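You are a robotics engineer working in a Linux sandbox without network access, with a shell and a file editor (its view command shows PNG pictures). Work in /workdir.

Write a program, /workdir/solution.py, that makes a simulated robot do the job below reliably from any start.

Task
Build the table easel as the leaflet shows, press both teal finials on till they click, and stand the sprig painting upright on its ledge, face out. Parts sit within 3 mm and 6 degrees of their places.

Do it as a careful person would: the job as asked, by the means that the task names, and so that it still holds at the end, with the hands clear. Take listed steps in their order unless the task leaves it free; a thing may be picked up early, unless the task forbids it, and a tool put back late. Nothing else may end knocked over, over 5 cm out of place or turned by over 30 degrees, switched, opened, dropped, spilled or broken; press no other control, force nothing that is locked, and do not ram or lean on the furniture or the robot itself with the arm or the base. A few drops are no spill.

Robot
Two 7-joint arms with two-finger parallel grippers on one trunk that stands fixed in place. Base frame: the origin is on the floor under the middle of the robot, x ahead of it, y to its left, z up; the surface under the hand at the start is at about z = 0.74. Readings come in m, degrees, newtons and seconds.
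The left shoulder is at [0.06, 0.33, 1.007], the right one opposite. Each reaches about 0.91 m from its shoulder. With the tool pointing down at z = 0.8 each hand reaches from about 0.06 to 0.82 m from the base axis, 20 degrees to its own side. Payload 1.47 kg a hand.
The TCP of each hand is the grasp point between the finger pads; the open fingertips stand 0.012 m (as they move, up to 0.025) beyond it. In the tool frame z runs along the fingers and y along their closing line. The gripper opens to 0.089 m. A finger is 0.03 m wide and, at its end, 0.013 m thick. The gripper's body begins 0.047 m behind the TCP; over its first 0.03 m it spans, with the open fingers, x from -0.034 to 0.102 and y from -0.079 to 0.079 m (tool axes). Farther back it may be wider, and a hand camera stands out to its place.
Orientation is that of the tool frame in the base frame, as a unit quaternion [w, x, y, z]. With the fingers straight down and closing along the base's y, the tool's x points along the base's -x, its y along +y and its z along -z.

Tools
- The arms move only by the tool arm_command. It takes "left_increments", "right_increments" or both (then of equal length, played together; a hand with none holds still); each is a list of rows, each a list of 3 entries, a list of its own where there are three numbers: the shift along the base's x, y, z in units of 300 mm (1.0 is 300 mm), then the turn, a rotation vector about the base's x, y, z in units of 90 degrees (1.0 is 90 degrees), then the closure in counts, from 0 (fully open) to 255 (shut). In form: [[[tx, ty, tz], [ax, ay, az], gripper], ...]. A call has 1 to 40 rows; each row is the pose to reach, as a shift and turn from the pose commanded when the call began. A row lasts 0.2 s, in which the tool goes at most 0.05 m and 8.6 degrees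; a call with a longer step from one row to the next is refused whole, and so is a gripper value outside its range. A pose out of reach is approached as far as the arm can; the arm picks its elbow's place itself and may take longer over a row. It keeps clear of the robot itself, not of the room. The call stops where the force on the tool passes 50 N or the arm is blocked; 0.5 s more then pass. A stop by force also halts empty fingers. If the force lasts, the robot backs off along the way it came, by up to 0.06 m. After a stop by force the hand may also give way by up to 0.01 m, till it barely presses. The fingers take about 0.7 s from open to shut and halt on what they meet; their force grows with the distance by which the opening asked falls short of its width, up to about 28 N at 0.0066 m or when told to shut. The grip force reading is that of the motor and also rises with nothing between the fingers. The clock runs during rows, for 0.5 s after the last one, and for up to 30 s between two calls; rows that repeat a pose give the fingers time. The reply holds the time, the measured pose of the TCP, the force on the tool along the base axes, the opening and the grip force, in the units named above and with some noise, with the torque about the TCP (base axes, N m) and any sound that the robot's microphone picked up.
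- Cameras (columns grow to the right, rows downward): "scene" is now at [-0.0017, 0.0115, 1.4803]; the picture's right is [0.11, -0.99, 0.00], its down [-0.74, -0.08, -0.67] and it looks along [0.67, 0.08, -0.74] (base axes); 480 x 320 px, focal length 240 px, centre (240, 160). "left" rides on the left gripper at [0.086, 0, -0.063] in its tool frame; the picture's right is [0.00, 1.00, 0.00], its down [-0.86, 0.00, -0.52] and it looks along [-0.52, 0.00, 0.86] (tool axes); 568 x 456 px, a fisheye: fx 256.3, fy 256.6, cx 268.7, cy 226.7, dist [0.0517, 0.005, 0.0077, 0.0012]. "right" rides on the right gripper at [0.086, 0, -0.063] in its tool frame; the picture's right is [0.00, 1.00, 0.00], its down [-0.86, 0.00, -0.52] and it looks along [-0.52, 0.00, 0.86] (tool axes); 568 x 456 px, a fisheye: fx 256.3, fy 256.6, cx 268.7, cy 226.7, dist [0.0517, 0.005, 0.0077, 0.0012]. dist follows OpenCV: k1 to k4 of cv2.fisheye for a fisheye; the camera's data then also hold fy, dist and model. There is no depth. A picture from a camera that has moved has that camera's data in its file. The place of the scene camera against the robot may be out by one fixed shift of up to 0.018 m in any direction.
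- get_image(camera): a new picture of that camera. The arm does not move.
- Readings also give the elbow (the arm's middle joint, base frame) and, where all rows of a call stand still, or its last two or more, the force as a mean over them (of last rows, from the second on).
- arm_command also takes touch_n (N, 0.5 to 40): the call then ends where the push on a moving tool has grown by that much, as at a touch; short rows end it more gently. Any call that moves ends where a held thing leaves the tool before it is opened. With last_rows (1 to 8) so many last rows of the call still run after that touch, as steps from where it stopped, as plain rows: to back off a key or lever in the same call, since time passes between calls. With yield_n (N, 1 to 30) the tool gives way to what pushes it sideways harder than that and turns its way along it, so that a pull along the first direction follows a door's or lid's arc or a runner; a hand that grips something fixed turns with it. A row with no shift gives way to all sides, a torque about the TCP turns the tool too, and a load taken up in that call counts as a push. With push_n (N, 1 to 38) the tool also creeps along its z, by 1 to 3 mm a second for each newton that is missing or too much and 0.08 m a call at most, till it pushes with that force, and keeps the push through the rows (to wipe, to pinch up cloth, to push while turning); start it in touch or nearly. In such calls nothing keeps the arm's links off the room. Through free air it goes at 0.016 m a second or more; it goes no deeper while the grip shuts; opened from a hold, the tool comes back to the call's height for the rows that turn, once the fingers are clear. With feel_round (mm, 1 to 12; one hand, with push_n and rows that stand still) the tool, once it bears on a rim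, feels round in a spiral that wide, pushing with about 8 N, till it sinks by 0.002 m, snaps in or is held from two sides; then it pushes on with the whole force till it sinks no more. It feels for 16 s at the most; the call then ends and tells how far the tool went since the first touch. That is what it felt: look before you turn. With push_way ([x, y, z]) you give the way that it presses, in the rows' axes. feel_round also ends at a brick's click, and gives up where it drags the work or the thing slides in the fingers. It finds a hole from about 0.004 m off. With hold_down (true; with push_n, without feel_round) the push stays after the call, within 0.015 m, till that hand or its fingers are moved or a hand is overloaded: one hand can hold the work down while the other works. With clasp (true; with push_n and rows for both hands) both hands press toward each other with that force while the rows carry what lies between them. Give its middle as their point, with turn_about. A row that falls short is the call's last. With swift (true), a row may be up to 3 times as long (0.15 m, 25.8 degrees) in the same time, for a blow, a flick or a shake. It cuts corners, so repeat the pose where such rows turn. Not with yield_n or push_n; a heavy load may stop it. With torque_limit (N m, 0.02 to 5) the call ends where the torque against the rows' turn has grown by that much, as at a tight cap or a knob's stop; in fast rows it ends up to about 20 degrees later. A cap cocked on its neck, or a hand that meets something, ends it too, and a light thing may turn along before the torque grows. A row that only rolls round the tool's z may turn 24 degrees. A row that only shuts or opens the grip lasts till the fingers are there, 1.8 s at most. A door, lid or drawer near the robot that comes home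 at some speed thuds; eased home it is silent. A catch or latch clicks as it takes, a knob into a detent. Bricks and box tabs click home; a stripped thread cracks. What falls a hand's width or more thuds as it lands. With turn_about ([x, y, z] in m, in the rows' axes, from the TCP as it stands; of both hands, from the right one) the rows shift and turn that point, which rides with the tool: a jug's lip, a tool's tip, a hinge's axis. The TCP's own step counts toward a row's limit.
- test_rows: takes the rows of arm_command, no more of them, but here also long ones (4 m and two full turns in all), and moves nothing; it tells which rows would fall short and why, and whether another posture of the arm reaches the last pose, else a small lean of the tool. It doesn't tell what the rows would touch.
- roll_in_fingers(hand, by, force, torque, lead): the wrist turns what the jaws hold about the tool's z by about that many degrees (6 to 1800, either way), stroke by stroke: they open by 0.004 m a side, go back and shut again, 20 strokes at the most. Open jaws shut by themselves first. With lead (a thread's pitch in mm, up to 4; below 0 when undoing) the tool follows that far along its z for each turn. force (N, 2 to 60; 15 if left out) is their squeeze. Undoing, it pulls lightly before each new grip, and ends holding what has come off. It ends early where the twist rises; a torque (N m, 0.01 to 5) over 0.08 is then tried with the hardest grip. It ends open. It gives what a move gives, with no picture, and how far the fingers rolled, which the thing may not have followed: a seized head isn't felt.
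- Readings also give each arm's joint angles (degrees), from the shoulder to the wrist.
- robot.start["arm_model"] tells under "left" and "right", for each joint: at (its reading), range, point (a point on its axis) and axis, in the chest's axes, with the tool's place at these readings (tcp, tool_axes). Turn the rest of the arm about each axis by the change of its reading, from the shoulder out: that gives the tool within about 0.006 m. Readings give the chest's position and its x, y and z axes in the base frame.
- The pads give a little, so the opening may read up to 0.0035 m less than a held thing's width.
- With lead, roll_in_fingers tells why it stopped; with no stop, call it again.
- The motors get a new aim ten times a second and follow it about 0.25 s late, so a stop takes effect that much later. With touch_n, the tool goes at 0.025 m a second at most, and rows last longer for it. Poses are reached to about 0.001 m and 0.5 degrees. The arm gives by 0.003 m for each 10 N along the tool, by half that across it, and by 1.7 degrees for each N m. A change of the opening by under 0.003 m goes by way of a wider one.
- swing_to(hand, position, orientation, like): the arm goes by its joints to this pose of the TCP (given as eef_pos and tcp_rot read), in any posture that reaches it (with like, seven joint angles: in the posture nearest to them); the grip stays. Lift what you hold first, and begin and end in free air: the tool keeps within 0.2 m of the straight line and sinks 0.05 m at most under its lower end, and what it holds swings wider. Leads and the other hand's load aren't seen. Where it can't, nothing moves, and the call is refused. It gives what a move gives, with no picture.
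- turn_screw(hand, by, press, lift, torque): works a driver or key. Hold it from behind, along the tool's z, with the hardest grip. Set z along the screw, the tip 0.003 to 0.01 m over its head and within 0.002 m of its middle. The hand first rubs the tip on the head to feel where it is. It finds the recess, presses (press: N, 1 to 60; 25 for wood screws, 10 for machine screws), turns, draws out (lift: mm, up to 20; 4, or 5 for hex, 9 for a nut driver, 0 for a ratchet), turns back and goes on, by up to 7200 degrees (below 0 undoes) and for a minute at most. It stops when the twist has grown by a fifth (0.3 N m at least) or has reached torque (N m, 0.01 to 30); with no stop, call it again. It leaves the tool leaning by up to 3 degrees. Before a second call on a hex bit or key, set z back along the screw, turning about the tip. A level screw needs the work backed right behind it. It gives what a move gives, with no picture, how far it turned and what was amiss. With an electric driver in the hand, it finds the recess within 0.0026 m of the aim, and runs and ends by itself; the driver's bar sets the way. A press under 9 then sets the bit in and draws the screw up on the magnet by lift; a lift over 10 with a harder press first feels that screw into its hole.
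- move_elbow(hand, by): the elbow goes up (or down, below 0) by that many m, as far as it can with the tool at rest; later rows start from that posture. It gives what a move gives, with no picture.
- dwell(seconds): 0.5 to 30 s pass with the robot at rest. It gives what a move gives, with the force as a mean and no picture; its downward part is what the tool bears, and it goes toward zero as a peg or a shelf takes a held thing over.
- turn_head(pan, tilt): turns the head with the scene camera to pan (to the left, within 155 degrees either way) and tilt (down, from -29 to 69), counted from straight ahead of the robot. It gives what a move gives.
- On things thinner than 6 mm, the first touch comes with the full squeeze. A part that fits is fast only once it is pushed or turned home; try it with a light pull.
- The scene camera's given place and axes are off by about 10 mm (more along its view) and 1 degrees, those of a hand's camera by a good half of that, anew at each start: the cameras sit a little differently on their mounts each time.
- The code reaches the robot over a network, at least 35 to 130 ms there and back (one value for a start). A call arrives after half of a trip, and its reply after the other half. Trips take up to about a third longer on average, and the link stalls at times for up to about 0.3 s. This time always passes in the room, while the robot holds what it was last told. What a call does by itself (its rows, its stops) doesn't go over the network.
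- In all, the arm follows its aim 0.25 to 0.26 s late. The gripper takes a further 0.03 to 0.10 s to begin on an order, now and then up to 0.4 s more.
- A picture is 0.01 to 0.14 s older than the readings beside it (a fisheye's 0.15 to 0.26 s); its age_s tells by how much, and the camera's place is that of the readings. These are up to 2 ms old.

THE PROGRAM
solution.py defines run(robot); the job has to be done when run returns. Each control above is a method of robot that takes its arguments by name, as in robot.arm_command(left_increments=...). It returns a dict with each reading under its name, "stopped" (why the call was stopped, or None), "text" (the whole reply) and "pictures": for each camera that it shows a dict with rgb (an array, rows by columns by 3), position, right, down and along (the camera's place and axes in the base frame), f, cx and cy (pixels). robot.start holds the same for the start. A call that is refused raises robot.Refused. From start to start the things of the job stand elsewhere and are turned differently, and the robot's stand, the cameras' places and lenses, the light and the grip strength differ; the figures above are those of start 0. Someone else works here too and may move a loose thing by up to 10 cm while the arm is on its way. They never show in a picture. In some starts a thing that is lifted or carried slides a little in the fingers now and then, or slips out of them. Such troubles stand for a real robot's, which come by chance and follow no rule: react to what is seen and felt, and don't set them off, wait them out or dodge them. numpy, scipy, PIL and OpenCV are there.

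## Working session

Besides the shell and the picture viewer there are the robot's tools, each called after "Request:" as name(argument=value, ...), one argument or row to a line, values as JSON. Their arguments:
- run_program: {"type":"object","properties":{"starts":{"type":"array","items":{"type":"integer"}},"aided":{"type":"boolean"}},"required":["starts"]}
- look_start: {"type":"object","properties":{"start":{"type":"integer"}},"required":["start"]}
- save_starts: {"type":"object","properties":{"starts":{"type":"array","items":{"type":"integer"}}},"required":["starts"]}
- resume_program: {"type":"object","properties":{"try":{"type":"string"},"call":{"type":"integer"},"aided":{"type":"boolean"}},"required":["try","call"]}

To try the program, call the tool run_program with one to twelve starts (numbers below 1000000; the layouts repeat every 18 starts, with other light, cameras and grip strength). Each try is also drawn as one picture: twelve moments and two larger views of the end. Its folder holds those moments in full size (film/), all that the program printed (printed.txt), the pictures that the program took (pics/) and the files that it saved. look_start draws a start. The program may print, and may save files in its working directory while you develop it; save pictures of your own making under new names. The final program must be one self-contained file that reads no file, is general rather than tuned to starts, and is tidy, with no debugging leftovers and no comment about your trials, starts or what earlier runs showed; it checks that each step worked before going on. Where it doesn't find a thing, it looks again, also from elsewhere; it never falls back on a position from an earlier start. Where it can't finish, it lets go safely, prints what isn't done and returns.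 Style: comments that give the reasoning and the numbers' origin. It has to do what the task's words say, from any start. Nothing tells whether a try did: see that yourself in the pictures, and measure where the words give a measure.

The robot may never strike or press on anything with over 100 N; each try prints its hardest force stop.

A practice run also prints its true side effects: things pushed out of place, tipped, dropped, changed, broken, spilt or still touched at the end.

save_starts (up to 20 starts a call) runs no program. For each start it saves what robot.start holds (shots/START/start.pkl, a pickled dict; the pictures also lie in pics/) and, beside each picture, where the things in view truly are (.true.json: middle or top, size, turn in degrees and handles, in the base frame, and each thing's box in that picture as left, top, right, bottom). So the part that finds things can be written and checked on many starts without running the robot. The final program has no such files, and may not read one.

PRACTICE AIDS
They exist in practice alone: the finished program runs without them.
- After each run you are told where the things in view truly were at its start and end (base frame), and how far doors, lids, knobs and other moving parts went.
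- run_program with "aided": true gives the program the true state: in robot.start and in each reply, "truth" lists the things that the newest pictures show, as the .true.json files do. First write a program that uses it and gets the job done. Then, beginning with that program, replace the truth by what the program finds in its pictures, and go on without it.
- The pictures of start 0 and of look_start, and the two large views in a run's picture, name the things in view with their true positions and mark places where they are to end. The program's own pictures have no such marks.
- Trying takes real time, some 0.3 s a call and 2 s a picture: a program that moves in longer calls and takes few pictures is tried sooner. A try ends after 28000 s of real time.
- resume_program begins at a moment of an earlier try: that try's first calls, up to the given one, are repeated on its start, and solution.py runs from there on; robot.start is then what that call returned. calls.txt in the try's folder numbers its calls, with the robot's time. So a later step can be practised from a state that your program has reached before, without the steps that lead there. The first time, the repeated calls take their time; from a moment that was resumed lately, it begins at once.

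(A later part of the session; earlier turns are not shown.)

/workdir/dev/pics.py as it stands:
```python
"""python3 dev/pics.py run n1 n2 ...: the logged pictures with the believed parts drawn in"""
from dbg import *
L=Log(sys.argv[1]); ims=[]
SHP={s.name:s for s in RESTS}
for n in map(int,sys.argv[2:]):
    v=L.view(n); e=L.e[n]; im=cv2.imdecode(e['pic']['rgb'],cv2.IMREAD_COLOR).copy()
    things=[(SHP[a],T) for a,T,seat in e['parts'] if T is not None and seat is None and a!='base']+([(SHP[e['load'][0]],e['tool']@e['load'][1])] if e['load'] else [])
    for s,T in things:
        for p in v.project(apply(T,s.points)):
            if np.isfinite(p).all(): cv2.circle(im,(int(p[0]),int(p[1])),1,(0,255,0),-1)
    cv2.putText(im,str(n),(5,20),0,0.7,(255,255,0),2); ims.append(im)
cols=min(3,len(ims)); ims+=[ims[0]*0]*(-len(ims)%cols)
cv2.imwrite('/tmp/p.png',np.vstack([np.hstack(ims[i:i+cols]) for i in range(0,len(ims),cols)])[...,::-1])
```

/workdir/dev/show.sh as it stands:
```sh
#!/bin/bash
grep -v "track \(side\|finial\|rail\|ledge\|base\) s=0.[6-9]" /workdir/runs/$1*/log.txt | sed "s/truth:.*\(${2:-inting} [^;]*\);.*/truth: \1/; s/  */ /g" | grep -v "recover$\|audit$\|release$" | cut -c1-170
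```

```bash
cd /workdir; cat src/d_see.py; cat dev/dbg.py; ls runs | tail -8
```

```text
# ---------------------------------------------------------------- calibration

def ground_grid(low, high, step):
    """Points (rows along y, columns along x) of a level patch, at z = 0."""
    xs, ys = np.meshgrid(np.arange(low[0], high[0], step), np.arange(low[1], high[1], step))
    return np.stack([xs, ys, 0 * xs], -1)


def match_patches(views, grid, reach):
    """Pairs of views and the points of a level grid at which both show the same bit of texture."""
    half, flats, masks, pairs = 10, [], [], []
    for view in views:
        pixels = view.project(grid)
        flat = np.log(np.maximum(view.sample(view.rgb.mean(2, np.float32), pixels, cv2.INTER_CUBIC), 0) + 12)
        mask = view.sample(view.open_view, pixels, cv2.INTER_NEAREST)
        mask[np.linalg.norm(grid - view.eye, axis=2) > 0.45] = 0   # too coarse from farther away
        flats.append(cv2.GaussianBlur(flat, (0, 0), 0.9) - cv2.GaussianBlur(flat, (0, 0), 5))
        masks.append(cv2.erode(mask, np.ones((2 * half + 5,) * 2, np.uint8)))
    wide = half + reach
    for i, flat in enumerate(flats):
        corners = cv2.goodFeaturesToTrack(flat, 250, 0.002, 14, mask=masks[i], blockSize=9)
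        for (x, y), j in itertools.product([] if corners is None else corners[:, 0].astype(int), range(len(views))):
            if j == i or not masks[j][y, x] or min(x, y, flat.shape[1] - 1 - x, flat.shape[0] - 1 - y) < wide:
                continue
            likeness = cv2.matchTemplate(flats[j][y - wide:y + wide + 1, x - wide:x + wide + 1],
                                         flat[y - half:y + half + 1, x - half:x + half + 1], cv2.TM_CCOEFF_NORMED)
            _, best, _, (a, b) = cv2.minMaxLoc(likeness)
            if best < 0.8 or min(a, b) == 0 or max(a, b) == 2 * reach:
                continue
            n = likeness[b - 1:b + 2, a - 1:a + 2].astype(float)
            cross = (n[0, 2] + n[2, 0] - n[0, 0] - n[2, 2]) / 4
            sharpness = np.array([[2 * best - n[1, 0] - n[1, 2], cross], [cross, 2 * best - n[0, 1] - n[2, 1]]])
            if np.linalg.eigvalsh(sharpness)[0] > 0.02:   # a spot, not a line
                peak = np.linalg.solve(sharpness, [n[1, 2] - n[1, 0], n[2, 1] - n[0, 1]]) / 2 + (a - reach, b - reach)
                pairs.append((i, j, *grid[y, x], *(grid[y, x] + np.r_[peak, 0] * (grid[0, 1, 0] - grid[0, 0, 0]))))
    pairs = np.reshape(pairs, (-1, 8))
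    return pairs[:, 0].astype(int), pairs[:, 1].astype(int), pairs[:, 2:5], pairs[:, 5:]


def calibrate(views, height):
    """A hand camera's true mount: the one with which sight lines to the same spots meet best.

    Also returns the share of lines that then meet within 0.5 mm, as a check.
    """
    eyes = np.array([view.eye for view in views])
    grid = ground_grid(eyes.min(0) - 0.2, eyes.max(0) + 0.2, MM) + height * Z
    stated, change = inverse(views[0].tool) @ views[0].pose, np.zeros(6)

    def mount(change):
        return stated @ shift(change[:3]) @ turn(change[3:], np.degrees(1))

    def cameras():
        return np.array([view.pose[:3, :3] for view in views]), np.array([view.eye for view in views])

    def misses(change):
        for view in views:
            view.remount(mount(change))
        axes, eyes = cameras()
        a, b = np.einsum("nij,nj->ni", axes[first], sight_a), np.einsum("nij,nj->ni", axes[second], sight_b)
        across_a, across_b = np.cross(eyes[second] - eyes[first], a), np.cross(eyes[second] - eyes[first], b)
        miss = (across_a * b).sum(1) / np.sqrt((across_a ** 2 + across_b ** 2).sum(1) + 1e-12)
        return np.r_[miss / MM, change * np.repeat([25, 20], 3)]   # a weak pull toward the stated mount

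    for reach, scales in ((24, (1.5, 0.5)), (5, (0.2,)), (4, (0.2,))):
        first, second, spot_a, spot_b = match_patches(views, grid, reach)
        axes, eyes = cameras()
        sight_a = np.einsum("ni,nij->nj", spot_a - eyes[first], axes[first])
        sight_b = np.einsum("ni,nij->nj", spot_b - eyes[second], axes[second])
        for scale in scales:
            change = least_squares(misses, change, loss="cauchy", f_scale=scale, x_scale=MM).x
        met = np.abs(misses(change)[:-6]) < 0.5
    return mount(change), met.sum() / max(len(met), 100)


# ---------------------------------------------------------------- fitting a part to pictures

def moves(steps, frame):
    """Rigid motions from rows of (shift, rotation vector in degrees), given in a frame's axes about its origin."""
    T = np.tile(np.eye(4), (len(steps), 1, 1))
    T[:, :3, :3], T[:, :3, 3] = Rotation.from_rotvec(steps[:, 3:], degrees=True).as_matrix(), steps[:, :3]
    return frame @ T @ inverse(frame)


def visible_edges(shape, T, views, others):
    """For the nearest views that show some of a part: the view and the edge points and tangents (part's frame)."""
    found = []
    for view in sorted(views, key=lambda view: distance(view.pose, T)):
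        if len(found) == 5 and shape is not BOARD:
            break
        if not view.sees(apply(T, np.vstack([shape.corners, shape.points]))).any():
            continue
        points, tangents = shape.outline(apply(inverse(T), view.eye))
        sight = unit(apply(T, points) - view.eye)
        seen = view.sees(apply(T, points), others) & (np.abs((tangents @ T[:3, :3].T * sight).sum(1)) < 0.95)
        if seen.sum() >= 8:
            found.append((view, points[seen], tangents[seen]))
    return found


def rate(poses, edges, reach):
    """How well each of many poses lays the edges on edges of the pictures (0 to 1), give or take reach."""
    total, count = np.zeros(len(poses)), 0
    thin = max(1, sum(len(points) for _, points, _ in edges) // 160)
    for view, points, tangents in edges:
        places = points[::thin] @ poses[:, :3, :3].transpose(0, 2, 1) + poses[:, None, :3, 3]
        pixels = view.project(places)
        way = view.project(places + MM * tangents[::thin] @ poses[:, :3, :3].transpose(0, 2, 1)) - pixels
        maps, cell = view.edges_near(reach * view.focal[0] / np.linalg.norm(places[0].mean(0) - view.eye))
        u, v = (np.clip(np.rint(pixels[..., k]).astype(int), 0, maps.shape[2 - k] * cell - cell) for k in (0, 1))
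        total += (maps[direction_bin(way[..., 0], way[..., 1]), v // cell, u // cell] * view.open_view[v, u]).sum(1)
        count += u.shape[1]
    return total / (255 * max(count, 1))


def nearest_edges(view, places, tangents, reach):
    """For points of a model edge: their normals in the picture, and the way to and firmness of the edge there."""
    pixels = view.project(places)
    way = unit(view.project(places + MM * tangents) - pixels)
    normals = way[:, ::-1] * (1, -1)
    offsets = np.arange(-2.5 * reach - 1.5, 2.5 * reach + 1.51, 0.5)
    lines = pixels[:, None] + offsets[:, None] * normals[:, None]
    strips = np.array([view.sample(view.smooth, lines + k * way[:, None], cv2.INTER_CUBIC) for k in (-1.2, 0, 1.2)])
    profile = strips.mean(0)
    slope = np.sqrt(((profile[:, 2:] - profile[:, :-2]) ** 2).mean(2))
    lengthwise = np.sqrt(((strips[2] - strips[0]) ** 2).mean(2))[:, 2:-2] / 2.4
    left, middle, right = slope[:, :-2], slope[:, 1:-1], slope[:, 2:]
    firm = firmness(np.maximum(middle - lengthwise, 0) / (profile.mean((1, 2))[:, None] + 25))
    firm *= (middle >= left) & (middle > right)
    offset = offsets[2:-2] + 0.25 * (right - left) / np.maximum(2 * middle - left - right, 1e-6)
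    pick = np.arange(len(places)), (firm * np.sqrt(middle) * np.exp(-0.5 * (offset / reach) ** 2)).argmax(1)
    return normals, np.clip(offset[pick], -3 * reach, 3 * reach), firm[pick]


class Fit:
    """A part's pose, the share of its visible edges that the pictures bear out, and how many points that was."""

    def __init__(self, T, support=0.0, count=0):
        self.pose, self.support, self.count = T, support, count


def edge_equations(view, T, points, tangents, reach, frames):
    """What lays a part's edge points on the picture's edges: weighted slopes (six for each frame in which
    the part could be moved) and ways in pixels, and how well each point is borne out already."""
    places, step = apply(T, points), np.repeat([0.1 * MM, 0.1], 3)
    normals, offset, firm = nearest_edges(view, places, tangents @ T[:3, :3].T, reach)
    nudged = np.array([apply(M, places) for frame in frames for M in moves(np.diag(step), frame)])
    slopes = ((view.project(nudged) - view.project(places)) * normals).sum(2).T / np.tile(step, len(frames))
    # Errors of neighbouring points go together, so each counts as if it were 1.2 pixels unsure.
    weight = np.sqrt(firm) / (1 + (offset / reach) ** 2) / 1.2
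    return slopes * weight[:, None], offset * weight, firm * np.exp(-0.5 * (offset / 0.8) ** 2)


def refine(shape, T, views, others, guess, spread, frame):
    """Slide the part's edges onto the nearest ones in the pictures, held near the guess by its spread."""
    for reach in (2.0, 2.0, 1.2, 1.2, 0.8, 0.8):
        if reach > 1.5:
            edges = visible_edges(shape, T, views, others)
        if not edges:
            return Fit(T)
        change = inverse(frame) @ T @ inverse(guess) @ frame
        back = -np.r_[change[:3, 3], rotation_between(np.eye(4), change)] / spread
        slopes, ways, borne = map(np.concatenate, zip(*(edge_equations(view, T, points, tangents, reach, [frame])
                                                        for view, points, tangents in edges)))
        step = np.linalg.lstsq(np.vstack([np.diag(1 / spread), slopes]), np.r_[back, ways], rcond=None)[0]
        T = moves(step[None], frame)[0] @ T
    return Fit(T, borne.mean(), len(borne))


def recalibrate(views, things, fixed):
    """A camera's mount, corrected together with the poses of things (shape, pose) that stand among fixed solids.

    The flat table leaves a shift of the camera and a turn of it hard to tell apart; tall parts do not.
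    """
    spread = np.r_[2 * MM, 2 * MM, 2 * MM, 0.4, 0.4, 0.4, [2 * MM, 2 * MM, 0.5 * MM, 0.1, 0.1, 1] * len(things)]
    mount, total = inverse(views[0].tool) @ views[0].pose, np.zeros(len(spread))
    for reach in (2.5, 2.0, 1.5, 1.2, 0.8, 0.8):
        rows, ways = [np.diag(1 / spread)], [-total / spread]
        for i, (shape, T) in enumerate(things):
            others = fixed + [solid for other, P in things if P is not T for solid in other.at(P)]
            for view, points, tangents in visible_edges(shape, T, views, others):
                slopes, way, _ = edge_equations(view, T, points, tangents, reach, [view.pose, T])
                rows.append(np.hstack([-slopes[:, :6]] + [slopes[:, 6:] * (k == i) for k in range(len(things))]))
                ways.append(way)
        step = np.linalg.lstsq(np.vstack(rows), np.concatenate(ways), rcond=None)[0]
        total, changes = total + step, moves(step.reshape(-1, 6), np.eye(4))
        mount, things = mount @ changes[0], [(shape, T @ M) for (shape, T), M in zip(things, changes[1:])]
        for view in views:
            view.remount(mount)
    return mount


def locate(shape, guess, views, others, spread, frame=None):
    """The pose near a guess that fits the pictures best.

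    spread is how unsure the guess is: shifts in mm, then turns, in the axes and about the origin of frame
    (left out: the base's axes, the part's middle). A cloud of poses is narrowed down round by round.
    """
    frame = shift(apply(guess, shape.middle)) if frame is None else frame
    spread = np.asarray(spread, float) * np.repeat([MM, 1], 3)
    edges = visible_edges(shape, guess, views, others)
    if not edges:
        return Fit(guess)
    arm = apply(inverse(frame) @ guess, shape.corners)
    effect = np.r_[1, 1, 1, [np.radians(np.linalg.norm(np.cross(axis, arm), axis=1).mean()) for axis in np.eye(3)]]
    wide = spread * effect > 0.8 * MM
    random, steps, scatter = np.random.default_rng(0), np.zeros((1, 6)), spread * wide
    while (scatter * effect).max() > 0.8 * MM:
        steps = np.vstack([steps, steps[random.integers(len(steps), size=900)] + random.normal(size=(900, 6)) * scatter])
        reach = (scatter * effect).max() * 0.3
        merit = rate(moves(steps, frame) @ guess, edges, reach) - 0.006 * ((steps / spread) ** 2).sum(1)
        kept, best = [], merit.max()
        while len(kept) < 8 and merit.max() > best - 0.12:   # the best, but not all from one peak
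            kept.append(merit.argmax())
            merit[np.linalg.norm((steps - steps[kept[-1]]) * effect, axis=1) < 2 * reach] = -np.inf
        steps, scatter = steps[kept], np.minimum(scatter, 1.3 * reach / effect)
    fits = [refine(shape, T, views, others, guess, spread, frame) for T in moves(steps[:3], frame) @ guess]
    return max(fits, key=lambda fit: fit.support)


def track(shape, guess, views, others, near, far, frame=None):
    """As locate, for a part that most likely has not moved (near) but may have (far)."""
    kept, moved = (locate(shape, guess, views, others, spread, frame) for spread in (near, far))
    return moved if moved.support > kept.support + 0.03 else kept


def redness(shape, T, views, others):
    """How much redder than green a part looks (logarithm of the ratio)."""
    values = []
    for view in views:
        points = apply(T, shape.skin)
        points = points[view.sees(points, others + shape.at(T), -0.5 * MM)]
        if len(points):
            colours = view.sample(view.smooth, view.project(points)[None])[0] + 5
            values += np.log(colours[:, 0] / colours[:, 1]).tolist()
    return np.median(values or [0])


# ---------------------------------------------------------------- searching the table

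def peaks(scores, count, apart):
    """Rows and columns of the highest values of a map, at least apart cells from each other."""
    scores, found = scores.copy(), []
    for _ in range(count):
        _, _, _, (column, row) = cv2.minMaxLoc(scores)
        found.append((row, column))
        cv2.circle(scores, (column, row), apart, -1.0, -1)
    return found


class Sweep:
    """Pictures redrawn as seen from straight above at chosen heights, to look for parts all over the table."""
    STEP = 3 * MM

    def __init__(self, views, ground):
        self.views, self.ground, self.known = views, ground, {}

    def edges(self, height):
        if height not in self.known:
            self.known[height] = self.layer(lambda flat: widen(edge_maps(flat), 1), height)
        return self.known[height]

    def layer(self, measure, height):
        """A measure of the redrawn pictures, averaged over those that show each spot."""
        total, weights, places = 0, 0.02, self.ground + height * Z
        for view in self.views:
            pixels = view.project(places)
            seen = cv2.erode(view.sample(view.open_view, pixels, cv2.INTER_NEAREST), None)
            steep = unit(view.eye - places)[..., 2]   # slanting views are coarse and often blocked
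            weight = (seen * np.maximum(steep, 0) ** 3).astype(np.float32)
            total, weights = total + measure(view.sample(view.smooth, pixels)) * weight, weights + weight
        return total / weights

    def by_edges(self, shape, rest, count):
        """Poses in which a part, resting as in rest, explains most edges."""
        points, tangents = shape.outline(apply(inverse(rest), Z))
        points, tangents = apply(rest, points), tangents @ rest[:3, :3].T
        chosen = np.flatnonzero((np.abs(tangents[:, 2]) < 0.3) & (points[:, 2] > 3 * MM))
        rows, columns = self.ground.shape[:2]
        rim = int(np.linalg.norm(points[:, :2], axis=1).max() / self.STEP) + 2
        heights = np.round(points[chosen, 2] / (4 * MM)) * 4 * MM
        maps = {h: np.pad(self.edges(h), ((0, 0), (rim, rim), (rim, rim))) for h in set(heights)}
        # A long straight edge in the room is no part: the ends and holes must be there as well as the flanks.
        main = max(tangents[chosen], key=lambda way: (np.abs(tangents[chosen] @ way) > 0.97).sum())
        flank = (np.abs(tangents[chosen] @ main) > 0.97).astype(int)
        best, best_yaw = np.zeros((rows, columns), np.float32), np.zeros((rows, columns))
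        for yaw in range(0, 360, 4):
            T, totals = turn(Z, yaw), np.zeros((2, rows, columns), np.float32)
            cells = np.rint(apply(T, points[chosen]) / self.STEP).astype(int) + rim
            bins = direction_bin(*apply(T, tangents[chosen]).T[:2])
            for (u, v, _), k, h, group in zip(cells, bins, heights, flank):
                totals[group] += maps[h][k, v:v + rows, u:u + columns]
            score = np.sqrt(totals.prod(0) / max(np.bincount(flank).prod(), 1)) / 255
            best_yaw[score > best] = yaw
            best = np.maximum(best, score)
        return [level(self.ground[cell], best_yaw[cell]) @ rest for cell in peaks(best, count, 7)]

    def board(self):
        """The board's rough pose, from the largest blue patch, or None if no patch has the board's size."""
        def blue(flat):
            red, _, blue = cv2.split(flat + 8)
            return (blue - red) / (blue + red)

        blueness = self.layer(blue, 0)   # judged against the bluest tenth, since the colour cast varies
        patch = (blueness > np.percentile(blueness, 90) - 0.08).astype(np.uint8)
        patch = cv2.morphologyEx(patch, cv2.MORPH_OPEN, np.ones((5, 5)))
        patch = cv2.morphologyEx(patch, cv2.MORPH_CLOSE, np.ones((17, 17)))   # bridges the parts that lie on it
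        rims = cv2.findContours(patch, cv2.RETR_EXTERNAL, cv2.CHAIN_APPROX_SIMPLE)[0]
        if not rims:
            return None
        middle, size, angle = cv2.minAreaRect(max(rims, key=cv2.contourArea))
        if np.abs(np.sort(size) * self.STEP - (0.32, 0.78)).max() > 0.07:
            return None
        yaw = (angle + 90 * (size[0] > size[1]) + 90) % 180 - 90
        return level(self.ground[0, 0] + np.r_[middle, 0] * self.STEP, yaw)

    def teal_spots(self, count):
        """Where something teal lies: green well over red and, unlike on the blue board, as strong as blue."""
        def teal(flat):
            red, green, blue = cv2.split(flat + 8)
            return np.clip((green - red) / (green + red) - np.maximum(blue - green, 0) / (blue + green), 0, 1)

        scores = cv2.GaussianBlur(self.layer(teal, 15 * MM), (0, 0), 2)
        return [self.ground[cell] for cell in peaks(scores, count, 8) if scores[cell] > 0.06]



def strange_lines(view, known, table):
    """Long straight edges of a picture, over the table and beside the known edge points, as pairs of points on a plane."""
    step = 1.2 * MM
    plane = ground_grid(view.eye - 0.35, view.eye + 0.35, step) + table.high[2] * Z   # on it, straight edges are straight
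    red = view.sample(view.rgb[..., 0].copy(), view.project(plane))   # wood stands out best in red
    segments, known = cv2.createLineSegmentDetector().detect(red)[0], KDTree(view.project(known))
    for pixels in [] if segments is None else segments.reshape(-1, 2, 2):
        a, b = plane[0, 0] + np.c_[pixels, (0, 0)] * step
        line = np.linspace(a, b, 9)
        if (np.linalg.norm(b - a) > 0.035 and view.sees(line).all()
                and table.gap(line - 0.01 * Z).min() < -9 * MM and np.median(known.query(view.project(line))[0]) > 3):
            yield np.array([a, b])


def lines_in_space(views, known, taken):
    """Straight edges that belong to nothing known (edge points; solids, the table last), the clearest first.

    A line of one picture is tried with its ends at all heights along their sight lines, against the other pictures.
    """
    rises, found = np.array(list(itertools.product(np.arange(0.005, 0.2, 0.005), repeat=2))), []
    stations = np.outer(np.linspace(0.05, 0.95, 10), X), np.tile(X, (10, 1))
    for view in views:
        others = sorted(views, key=lambda other: distance(other.pose, view.pose))[1:5]
        for ends in strange_lines(view, known, taken[-1]):
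            tries = ends + (view.eye - ends) * (rises / (view.eye - ends)[:, 2])[..., None]
            stretches = np.zeros((len(tries), 4, 4))   # each lays the x axis from 0 to 1 onto a try
            stretches[:, :3, 0], stretches[:, :3, 3] = tries[:, 1] - tries[:, 0], tries[:, 0]
            merit = rate(stretches, [(other, *stations) for other in others], 2 * MM)
            merit[np.linalg.norm(stretches[:, :3, 0], axis=1) > 0.155] = 0   # no part is that long
            a, b = tries[merit.argmax()]
            if np.median(np.min([solid.gap(np.linspace(a, b, 9)) for solid in taken], axis=0)) > 4 * MM:
                found.append((merit.max() ** 2 * np.linalg.norm(b - a), a, b))
    lines = []
    for _, a, b in sorted(found, key=lambda line: -line[0]):
        if all(np.linalg.norm(np.cross([a - c, b - c], unit(d - c)), axis=1).max() > 6 * MM for c, d in lines):
            lines.append((a, b))
    return lines


def poses_on_lines(shape, lines, views, taken, count):
    """Likely poses of a part that lies anyhow: each long edge on each line, slid along it and rolled about it."""
    def frame(a, b):
        return pose(Rotation.align_vectors([b - a], [X])[0].as_matrix(), a)

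    rolls, rated = np.array([turn(X, angle) for angle in range(0, 360, 9)]), []
    for a, b in lines:
        poses = [frame(a, b) @ shift(-slide, 0, 0) @ rolls @ inverse(frame(c, d))
                 for edge in shape.edges for c, d in (edge, edge[::-1])
                 for slide in np.arange(-3 * MM, np.linalg.norm(d - c) - np.linalg.norm(b - a) + 6 * MM, 6 * MM)]
        poses = np.reshape(poses, (-1, 4, 4))
        corners = np.unique(shape.corners.round(2), axis=0, return_index=True)[1]
        corners = (shape.corners[corners] @ poses[:, :3, :3].transpose(0, 2, 1) + poses[:, None, :3, 3])
        gaps = np.min([solid.gap(corners.reshape(-1, 3)) for solid in taken], axis=0).reshape(corners.shape[:2]).min(1)
        poses = poses[(gaps > -6 * MM) & (gaps < 12 * MM)]   # it neither sinks into things nor floats
        if len(poses):
            near = sorted(views, key=lambda view: np.linalg.norm(view.eye - a))[:4]
            rated += zip(rate(poses, [(view, shape.points, shape.tangents) for view in near], 2.5 * MM), poses)
    chosen = []
    for _, T in sorted(rated, key=lambda pair: -pair[0])[:300]:
        if all(KDTree(apply(T, shape.points)).query(apply(P, shape.points))[0].mean() > 3 * MM for P in chosen):
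            chosen.append(T)
        if len(chosen) == count:
            break
    return chosen
from data import *
class Log:
    def __init__(s,run):
        f=glob.glob(f'/workdir/runs/{run}*/dbg.pkl')[0]; d=pickle.load(open(f,'rb')); s.mounts=d['mounts']; s.e={e['n']:e for e in d['log']}
    def view(s,n):
        e=s.e[n]; pic=dict(e['pic']); pic['rgb']=cv2.imdecode(pic['rgb'],cv2.IMREAD_COLOR)
        return View(pic,e['tool'],e['opening'],s.mounts[e['cam']])
    def world(s,n):
        e=s.e[n]; w=World(e['board'])
        for p,(name,T,seat) in zip(w.parts,e['parts']): p.pose,p.seat=T,seat
        return w
    def truth(s,n,name): return [t for t in s.e[n]['truth'] or [] if name in t['name']]
035_start33
036_start33
037_start37
038_start37
039_start37
040_start37
042_start46
042_start47
```

```bash
cd /workdir; cat src/a_geom.py | sed -n 150,341p; dev/show.sh 042_start47 finial | tail -60
```

```text
def prism(profile, ys):
    """A convex profile of (x, z) points drawn out along y, in mm."""
    return Solid(np.array([(x, y, z) for x, z in profile for y in ys]) * MM)


def ring(x, y, z, radius, count=16):
    angles = np.arange(count) * 2 * np.pi / count
    return np.c_[x + radius * np.cos(angles), y + radius * np.sin(angles), np.full(count, z)] * MM


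def rectangle(xs, ys, z):
    return np.array([(xs[0], ys[0], z), (xs[1], ys[0], z), (xs[1], ys[1], z), (xs[0], ys[1], z)]) * MM


def loop(corners):
    return list(zip(corners, np.roll(corners, -1, axis=0)))


def prism_edges(profile, half):
    faces = [np.array([(x, y, z) for x, z in profile]) * MM for y in (-half, half)]
    return loop(faces[0]) + loop(faces[1]) + list(zip(*faces))


class Shape:
    """A rigid part: convex solids, its sharp edges, and round pieces whose outline depends on the view."""

    def __init__(self, name, solids, edges, rounds=()):
        self.name, self.rounds = name, [Solid(np.vstack(rings)) for rings in rounds]
        self.solids = solids + self.rounds
        self.corners = np.vstack([s.corners for s in self.solids])
        self.middle = (self.corners.min(0) + self.corners.max(0)) / 2
        self.edges, samples = edges, []
        for a, b in edges:
            length = np.linalg.norm(b - a) / MM
            count = max(1, round(length / 3), min(7, round(length / 1.7)))   # short edges get more than their share
            samples += [(a + (b - a) * (i + 0.5) / count, unit(b - a)) for i in range(count)]
        self.points, self.tangents = np.reshape(samples, (-1, 2, 3)).transpose(1, 0, 2)

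    def skin(self):
        return np.vstack([s.skin(6 * MM) for s in self.solids])

    def at(self, T):
        return [s.moved(T) for s in self.solids]

    def joined(self, members):
        """This part and others, given with their poses in its frame, as one rigid thing."""
        whole = copy.copy(self)
        for shape, T in members:
            whole.solids, whole.rounds = whole.solids + shape.at(T), whole.rounds + [s.moved(T) for s in shape.rounds]
            whole.corners = np.vstack([whole.corners, apply(T, shape.corners)])
            whole.points = np.vstack([whole.points, apply(T, shape.points)])
            whole.tangents = np.vstack([whole.tangents, shape.tangents @ T[:3, :3].T])
        return whole

    def outline(self, eye):
        """Points and tangents of the edges that an eye (in the part's frame) can see."""
        points, tangents = [self.points], [self.tangents]
        for piece in self.rounds:
            sight = unit(piece.corners.mean(0) - eye)
            across = np.linalg.svd(sight[None])[2][1:]
            rays = piece.corners - eye
            flat = (rays @ across.T) / (rays @ sight)[:, None]
            rim = piece.corners[ConvexHull(flat).vertices]
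            spans = np.roll(rim, -1, axis=0) - rim
            counts = np.maximum(1, np.rint(np.linalg.norm(spans, axis=1) / (2.5 * MM))).astype(int)
            index = np.repeat(np.arange(len(rim)), counts)
            share = (np.arange(len(index)) - (np.cumsum(counts) - counts)[index] + 0.5) / counts[index]
            points.append(rim[index] + spans[index] * share[:, None])
            tangents.append(unit(spans[index]))
        points, tangents = np.vstack(points), np.vstack(tangents)
        seen = ~np.any([s.hides(points, eye, -0.15 * MM) for s in self.solids], axis=0)
        return points[seen], tangents[seen]


# The kit, in mm. Each part's frame is level when the part is in its place, with x away from the
# viewer of the finished easel and the origin on the face that it rests on (the base: its top).
SPAN = 42                  # slots, pegs and holes are this far to either side of the middle
TOE_PEG = (-28.5, 0, 22)   # foot of a side's short peg, on which the ledge sits
TOP_PEG = (24, 0, 150)     # foot of its long peg, which passes through the rail into a finial
RAIL_THICK = 12
LEDGE_FLOOR, LEDGE_LIP = 12, -10    # top of the ledge's floor; inner face of its lip


def make_kit():
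    def holes(z):
        return loop(ring(0, SPAN, z, 4.6)) + loop(ring(0, -SPAN, z, 4.6))

    def block(xs, half, zs):
        return prism_edges([(xs[0], zs[0]), (xs[1], zs[0]), (xs[1], zs[1]), (xs[0], zs[1])], half)

    def peg(foot, height):
        x, y, z = foot
        return [ring(x, y, z, 4), ring(x, y, z + height - 1.3, 4), ring(x, y, z + height, 2.7)]

    slots = [e for y in (-SPAN, SPAN) for e in loop(rectangle((-24.6, 24.6), (y - 6.6, y + 6.6), 0))]
    base = Shape("base", [box((-60, 60), (-80, 80), (-18, 0))], block((-60, 60), 80, (-18, 0)) + slots)

    plate = [(45.5, 22), (36, 150), (12, 150), (-18, 35), (-18, 22)]
    profile = plate + [(-45.5, 22), (-45.5, 0), (-24, 0), (-24, -12), (24, -12), (24, 0), (45.5, 0)]
    side = Shape("side", [prism(plate, (-6, 6)), box((-45.5, 45.5), (-6, 6), (0, 22)),
                          box((-24, 24), (-6, 6), (-12, 0))],
                 prism_edges(profile, 6), [peg(TOE_PEG, 9.5), peg(TOP_PEG, 20)])

    profile = [(-17, 0), (10, 0), (10, LEDGE_FLOOR), (LEDGE_LIP, LEDGE_FLOOR), (LEDGE_LIP, 21), (-17, 21)]
    ledge = Shape("ledge", [box((-17, 10), (-75, 75), (0, LEDGE_FLOOR)), box((-17, LEDGE_LIP), (-75, 75), (0, 21))],
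                  prism_edges(profile, 75) + holes(0) + holes(LEDGE_FLOOR))

    rail = Shape("rail", [box((-12, 12), (-66, 66), (0, RAIL_THICK))],
                 block((-12, 12), 66, (0, RAIL_THICK)) + holes(0) + holes(RAIL_THICK))

    rings = [ring(0, 0, z, r, 24) for z, r in ((0, 9), (8, 9), (13.5, 11.5), (17.5, 11.5), (23, 7))]
    finial = Shape("finial", [], [], [rings[:2], rings[1:4], rings[3:]])

    # A wooden panel with the painted sheet on its front; it is the panel's edges that show clearly.
    painting = Shape("painting", [box((-5, 6), (-51, 51), (0, 102)), box((-6, -5), (-49, 49), (2, 100))],
                     block((-5, 6), 51, (0, 102)))

    # The board: origin in the middle of its top. Its blocks hold the sides and the painting upright,
    # and the leaflet leans backwards behind it.
    solids, edges = [], loop(rectangle((-160, 160), (-390, 390), 0))
    for y in (-190, 190):
        solids.append(box((-110, -10), (y - 20, y + 20), (0, 16)))
        edges += loop(rectangle((-110, -10), (y - 20, y + 20), 16))
    solids += [box(xs, (-315, -245), (0, 22)) for xs in ((58, 68), (82, 92))]
    solids.append(prism([(172, -6), (263, 262), (370, -6)], (-212, 212)))
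    return base, side, ledge, rail, finial, painting, Shape("board", solids, edges)


BASE, SIDE, LEDGE, RAIL, FINIAL, PAINTING, BOARD = make_kit()
BOARD_SLAB = box((-160, 160), (-390, 390), (-40, 0))
TABLE_FRONT = -210   # the board is laid out this far from the table's front edge
TABLE_SLAB = box((TABLE_FRONT, 500), (-520, 520), (-60, -6))
SIDE_BLOCKS = [shift(-60 * MM, y * MM, 16 * MM) for y in (190, -190)]   # a side in its block, on the board
PAINTING_BLOCK = shift(75 * MM, -280 * MM, 4 * MM)


# ---------------------------------------------------------------- the gripper's shape

FULL_OPENING = 0.0888


def tip_reach(opening):
    """How far the fingertips stand beyond the TCP: they swing on links (measured by touching the board)."""
    return np.interp(opening, [0, 0.012, 0.027, 0.04, 0.06, FULL_OPENING],
                     [0.0245, 0.0252, 0.0252, 0.0239, 0.0211, 0.0125])


@functools.cache
def hand_shape(opening_mm):
    """The gripper in the tool frame; the first two solids are the pads."""
    tip, gap = tip_reach(opening_mm * MM) / MM, opening_mm / 2

    def finger(sign, outline):
        return Solid(np.array([(x, sign * (gap + out), tip - back) for out, back in outline for x in (-15, 15)]) * MM)

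    def section(z, thick, wide, corner):
        return [(sx * x, sy * y, z) for sx in (-1, 1) for sy in (-1, 1)
                for x, y in ((thick, wide - corner), (thick - corner, wide))]

    solids = [finger(sign, [(0, 0), (13, 0), (13, 37), (0, 37)]) for sign in (-1, 1)]
    solids += [finger(sign, [(0, 35), (13, 35), (32, 53), (32, 66), (0, 72)]) for sign in (-1, 1)]
    solids += [Solid(np.array(section(-45, 28, 54, 6) + section(-100, 33, 52, 12)
                              + section(-155, 38, 43, 20)) * MM),
               Solid(np.vstack([ring(0, 0, -150, 40), ring(0, 0, -200, 42)])),   # flange
               box((-10, 10), (-56, 56), (-174, -152)),                          # its plug
               box((-9, 9), (-82, 82), (-88, -50)),                              # outer links
               box((-61, -30), (-18, 18), (-122, -80)),                          # box on the back
               box((64, 114), (-18, 18), (-104, -54)),                           # camera
               prism([(30, -132), (30, -112), (85, -80), (85, -100)], (-9, 9))]  # its stalk
    # The link that carries each finger reaches lower and farther out than it looks (found by touch).
    solids += [box((-8, 8), (sign * gap, sign * min(gap + 44, 80)), (tip - 72, tip - 35.5 - 0.4 * gap))
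               for sign in (-1, 1)]
    return Shape("hand", solids, [])


def hand_at(opening):
    return hand_shape(round(opening / MM))


def clearance(points, solids, enough=0.03):
    """The least gap between points and solids, or enough where it is more."""
    columns, least = np.ascontiguousarray(points.T), enough
    limits = np.reshape([(solid.low, solid.high) for solid in solids], (-1, 2, 3)) + [[-enough], [enough]]
    for i in np.flatnonzero(((limits[:, 0] < columns.max(1)) & (limits[:, 1] > columns.min(1))).all(1)):
        near = ((columns > limits[i, 0, :, None]) & (columns < limits[i, 1, :, None])).all(0)
        if near.any():
            least = min(least, solids[i].gap(points[near]).min())
    return least


Trying again: injected drop.
[516s c140 p44] truth: finial [548. -96. 757.] y132 t0
[517s c140 p44] find
[542s c146 p47] search 
 rail [587.3 154.3 745.7] tilt 0 err [ 0.3 0.3 -0.3] yaw 0.3
[561s c150 p49] confirm rail True 0.90 0.35 tilt 0 head -12 err [ 0.3 0.1 -0.3] yaw 0.2
[561s c150 p49] STEP rail
[566s c150 p49] pick rail left at [587.3 154.1 773.4] lean 0 roll 83 grasp [ 0. 0. 27.7] open 42 cost 0.1
[583s c157 p51] gripped w=23.9 dq=[-2. 0. 3. -0. -2. 0. 2.]
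[601s c160 p52] track rail in hand s=0.84 n=109 d=[-0.3 0.4 0.5] r=[-0.2 -0.1 -0. ] err [ 0. -0.4 0.2] yaw 0.3
[608s c162 p53] track rail in hand s=0.82 n=108 d=[-0.1 -0. 0.1] r=[ 0. -0.1 -0. ] err [-0.5 -0. -0.6] yaw 0.3
[614s c163 p53] feel 5N -> True short by [ 0.1 -0.4 9.8] F=[-0.4 -0.6 0.2] 
[620s c166 p54] STEP left finial
[623s c166 p54] pick finial left at [409.9 338.3 775.9] lean 0 roll 89 grasp [ 0. 0. 30.7] open 41 cost 0.1
[636s c169 p55] confirm finial True 0.68 0.41 0.34 0.47 0.47 0.46 0.34 0.39 0.48 0.43 tilt 0 head 82 err [-0.1 0.5 0.2] yaw 37.6
[643s c173 p56] gripped w=22.3 dq=[ 10. -0. -10. 0. 0. 0. -0.]
[653s c176 p57] track finial in hand s=0.82 n=46 d=[-0.4 0.2 -0.5] r=[-0.1 -0.1 -0. ] err [-0.2 0.4 -0.7] yaw 52.7
[659s c178 p58] track finial in hand s=0.78 n=46 d=[-0.2 -0. 0. ] r=[ 0. -0.2 -0. ] err [-0.3 0.5 -0.8] yaw 52.7
[666s c183 p58] heard: snap
[666s c183 p58] feel 5N -> True short by [ 0. -0.2 9.6] F=[-0.3 0.6 -0.1] heard: snap
[666s c183 p58] press
[672s c187 p59] STEP right finial
[677s c187 p59] pick finial right at [548. -95.3 778.5] lean 12 roll -66 grasp [ 0.5 0. 33.3] open 41 cost 0.5
[693s c191 p60] confirm finial True 0.71 0.44 0.37 0.50 0.49 0.56 0.42 0.55 0.57 0.48 tilt 0 head -42 err [ 0.4 -0.2 0.2] yaw -84.0
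[701s c195 p61] gripped w=22.9 dq=[-23. 3. 27. -1. -18. 5. 12.]
[704s c196 p61] INJECT drop of finial at row 16/19 [416.9 57.8 966.9]
[709s c197 p61] heard: thud
Trying again: injected drop.
[744s c208 p64] truth: finial [411. 75. 809.] y88 t0
[744s c208 p64] find
[769s c214 p67] search 
 finial [424. 82.5 763.6] tilt 0 err [ 13. 7.5 -33.9] yaw 20.6
[787s c218 p69] confirm finial False -0.77 -1.00 -0.90 -0.88 -0.87 -1.07 -0.88 -0.79 -0.86 -0.88
[793s c218 p69] search 
 finial LOST
[892s c249 p83] search 
 finial LOST
[929s c257 p86] search 
 finial LOST
[1033s c287 p100] search 
 finial LOST
[1075s c294 p103] search 
 finial LOST
[1075s c294 p103] STEP right finial
[1075s c294 p103] find
[1171s c324 p117] search 
 finial LOST
[1287s c354 p131] search 
 finial LOST
Trying again: the finial cannot be found.
[1332s c361 p134] truth: finial [411. 75. 809.] y88 t0
[1333s c361 p134] STEP right finial
[1333s c361 p134] find
[1426s c392 p148] search 
 finial LOST
[1536s c422 p162] search 
 finial LOST
Stopped: the finial cannot be found.
Not done: right finial, painting.
[1550s c423 p162] end, clock 1230.4
```

```bash
cd /workdir; python3 dev/pics.py 042_start47 62 63 64 65 66 67; cat dev/z_inj.py; cat dev/z_res.py
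```

```text
_D['cap']=2500
_D['drops']=dict(side=0.2,ledge=0.35,rail=0.35,finial=0.25,painting=0.15)
def _survey(job):
    import glob
    _restore(job,_RES[0],_RES[1])
    d=_pk.load(open(glob.glob(f'/workdir/runs/{_RES[-1] if len(_RES)>2 else _RES[0]}*/dbg.pkl')[0],'rb'))
    vs=[]
    for e in d['log'][:14]:
        pic=dict(e['pic']); pic['rgb']=cv2.imdecode(pic['rgb'],cv2.IMREAD_COLOR); vs.append(View(pic,e['tool'],e['opening'],d['mounts'][e['cam']]))
    w=job.world; w.picture=w.hues(w.board@PAINTING_BLOCK,vs)
    job.busy=max(job.arms,key=lambda a:distance(a.aim,a.rest))
    for a in job.arms: a.closure=int(np.clip(round(255*(1-a.opening/FULL_OPENING)),0,255))
Job.survey=_survey
_D['cap']=2700
```

View /tmp/p.png

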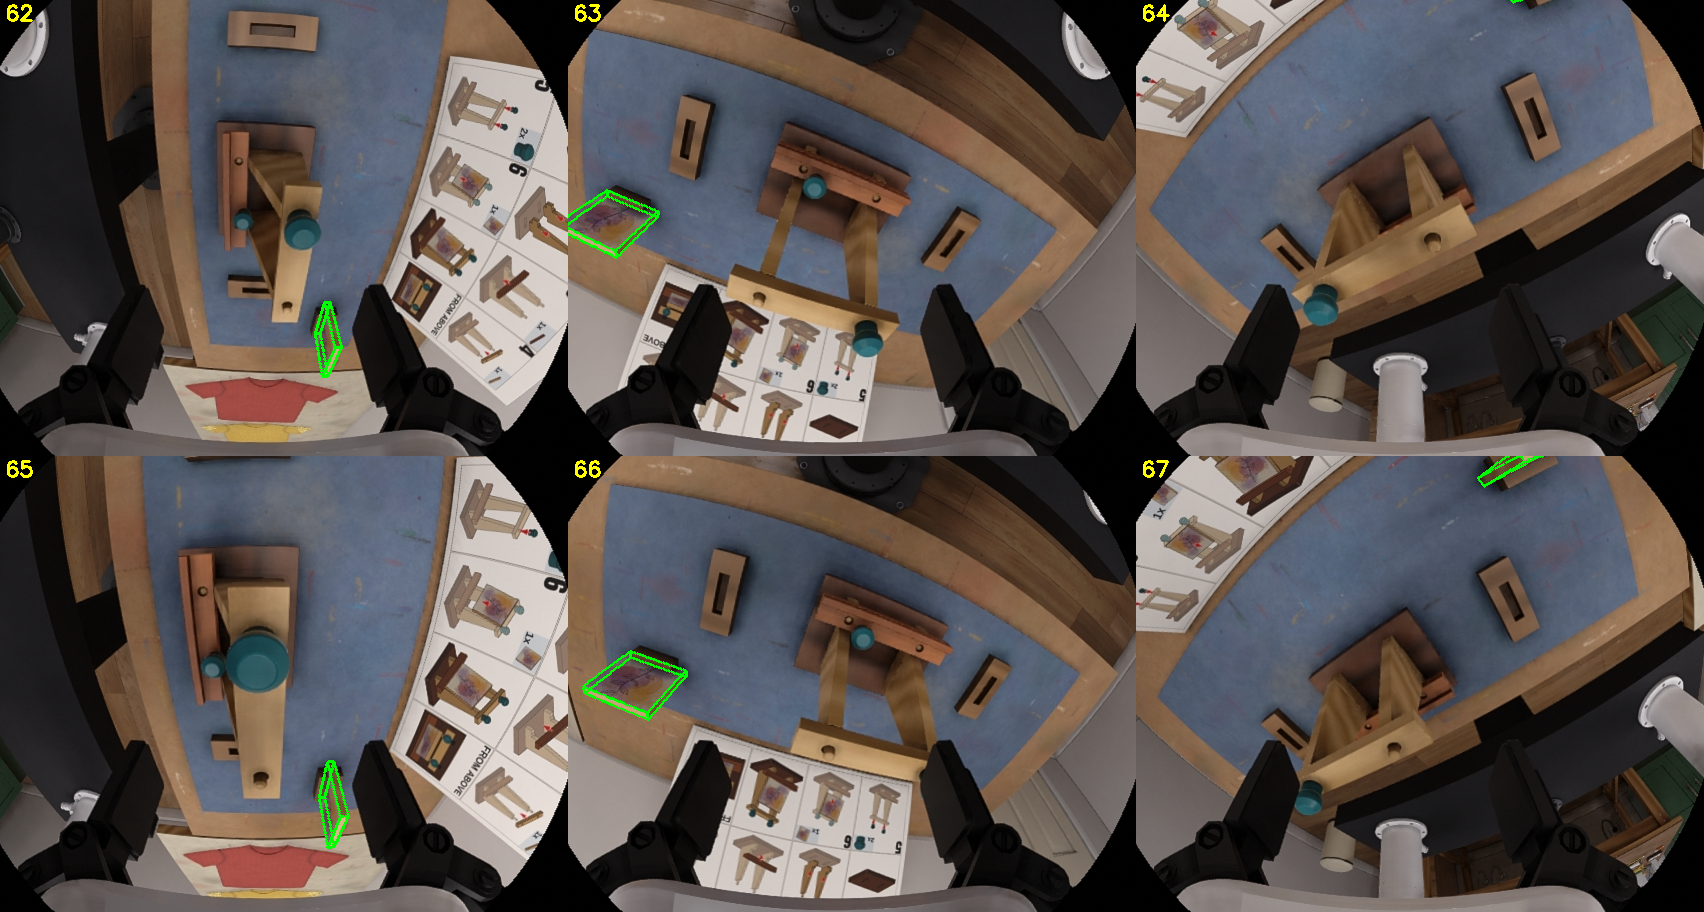

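```bash
cd /workdir; cp -r src /tmp/src_v6; sed -n 1,149p src/a_geom.py; cat dev/ed.py
```

```text
"""Build the table easel of the leaflet and stand the painting on it.

The hand cameras first calibrate their own mounts and map the table. Each part is then found by
fitting its edges to pictures, picked, measured again in the fingers, aligned with its slot or pegs
and lowered by touch. After every move the program looks at what is really there and does the first
step of the leaflet that is still open, so a part that was moved, slid or fell is simply taken anew.

Lengths are in metres and angles in degrees unless a name or comment says otherwise. A pose is a
4 x 4 matrix. The sizes of the kit and of the gripper were measured in calibrated hand pictures.
"""
import collections
import contextlib
import copy
import functools
import heapq
import itertools
import time

import cv2
import numpy as np
from scipy.optimize import least_squares
from scipy.spatial import ConvexHull, KDTree
from scipy.spatial.transform import Rotation

MM = 0.001
X, Y, Z = np.eye(3)


class Trouble(Exception):
    """A step did not go as planned; the job looks again and retries, this many times for the same trouble."""
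    patience = 3


# ---------------------------------------------------------------- poses

def pose(rotation=np.eye(3), position=(0, 0, 0)):
    T = np.zeros((4, 4))
    T[:3, :3], T[:3, 3], T[3, 3] = rotation, position, 1
    return T


def shift(*offset):
    return pose(position=np.ravel(offset))


def turn(axis, degrees):
    return pose(cv2.Rodrigues(np.radians(np.multiply(axis, degrees, dtype=float)))[0])


def about(point, T):
    """The motion T, made about a point in place of the origin."""
    return shift(point) @ T @ shift(-np.asarray(point))


def inverse(T):
    return pose(T[:3, :3].T, -T[:3, :3].T @ T[:3, 3])


def apply(T, points):
    return np.asarray(points) @ T[:3, :3].T + T[:3, 3]


def unit(v):
    return v / (np.linalg.norm(v, axis=-1, keepdims=True) + 1e-12)


def rotation_between(A, B):
    """Rotation vector (degrees, base axes) that turns pose A into pose B."""
    return np.degrees(cv2.Rodrigues(B[:3, :3] @ A[:3, :3].T)[0][:, 0])


def angle_between(A, B):
    return np.linalg.norm(rotation_between(A, B))


def distance(A, B):
    return np.linalg.norm(A[:3, 3] - B[:3, 3])


def heading(T):
    return np.degrees(np.arctan2(T[1, 0], T[0, 0]))


def tilt(T):
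    """Angle between a pose's z axis and the vertical."""
    return np.degrees(np.arccos(np.clip(T[2, 2], -1, 1)))


def level(position, yaw):
    return shift(position) @ turn(Z, yaw)


def between(A, B, step, degrees):
    """Poses from A (left out) to B, none farther than step and degrees from the one before."""
    offset, rotation = B[:3, 3] - A[:3, 3], rotation_between(A, B)
    count = int(np.ceil(max(np.linalg.norm(offset) / step, np.linalg.norm(rotation) / degrees, 1e-9)))
    return [pose(turn(rotation, s)[:3, :3] @ A[:3, :3], A[:3, 3] + s * offset)
            for s in np.arange(1, count + 1) / count]


def along(poses, step, degrees):
    return [T for A, B in zip(poses, poses[1:]) for T in between(A, B, step, degrees)]


# ---------------------------------------------------------------- shapes

class Solid:
    """A convex body: its corners and its face planes (outward normal, offset)."""

    def __init__(self, corners, planes=None):
        self.corners = np.asarray(corners, float)
        if planes is None:
            planes = np.unique(ConvexHull(self.corners).equations.round(7), axis=0)
        self.planes = planes
        self.low, self.high = self.corners.min(0), self.corners.max(0)

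    def moved(self, T):
        normals = self.planes[:, :3] @ T[:3, :3].T
        return Solid(apply(T, self.corners), np.c_[normals, self.planes[:, 3] - normals @ T[:3, 3]])

    def gap(self, points):
        """How far points are outside (a lower bound near corners); below 0 inside."""
        return (self.planes[:, :3] @ points.T + self.planes[:, 3:]).max(0)

    def hides(self, points, eye, grow):
        """Which lines of sight from the points to the eye pass through the body, grown by grow."""
        start = points @ self.planes[:, :3].T + self.planes[:, 3] - grow
        fall = start - (self.planes[:, :3] @ eye + self.planes[:, 3] - grow)
        crossing = start / np.where(np.abs(fall) < 1e-9, 1e-9, fall)
        enter = np.where(fall > -1e-9, crossing, 0).max(1)
        leave = np.where(fall > -1e-9, 1, crossing).min(1)
        return np.maximum(enter, 0) < np.minimum(leave, 1)

    def skin(self, spacing):
        """Points all over the surface, about spacing apart."""
        points = []
        for a, b, c in self.corners[ConvexHull(self.corners).simplices]:
            n = int(max(np.linalg.norm([a - b, b - c, c - a], axis=1)) / spacing) + 1
            i, j = np.tril_indices(n + 1)
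            points.append(a + np.outer(i / n, b - a) + np.outer(j / n, c - b))
        points = np.vstack([self.corners] + points)
        keep = np.unique(np.round(points / spacing), axis=0, return_index=True)[1]
        return np.vstack([self.corners, points[keep]])


def box(xs, ys, zs):
    """A block between the given limits, in mm."""
    return Solid(np.array(list(itertools.product(xs, ys, zs))) * MM)

def sub(f,a,b,n=1):
    f='/workdir/src/'+{'a':'a_geom.py','b':'b_view.py','c':'c_arm.py','d':'d_see.py','e':'e_world.py','f':'f_plan.py','g':'g_job.py'}.get(f,f)
    s=open(f).read(); assert a in s,(f,a); assert n!=1 or s.count(a)==1,(f,a,s.count(a)); open(f,'w').write(s.replace(a,b))
```

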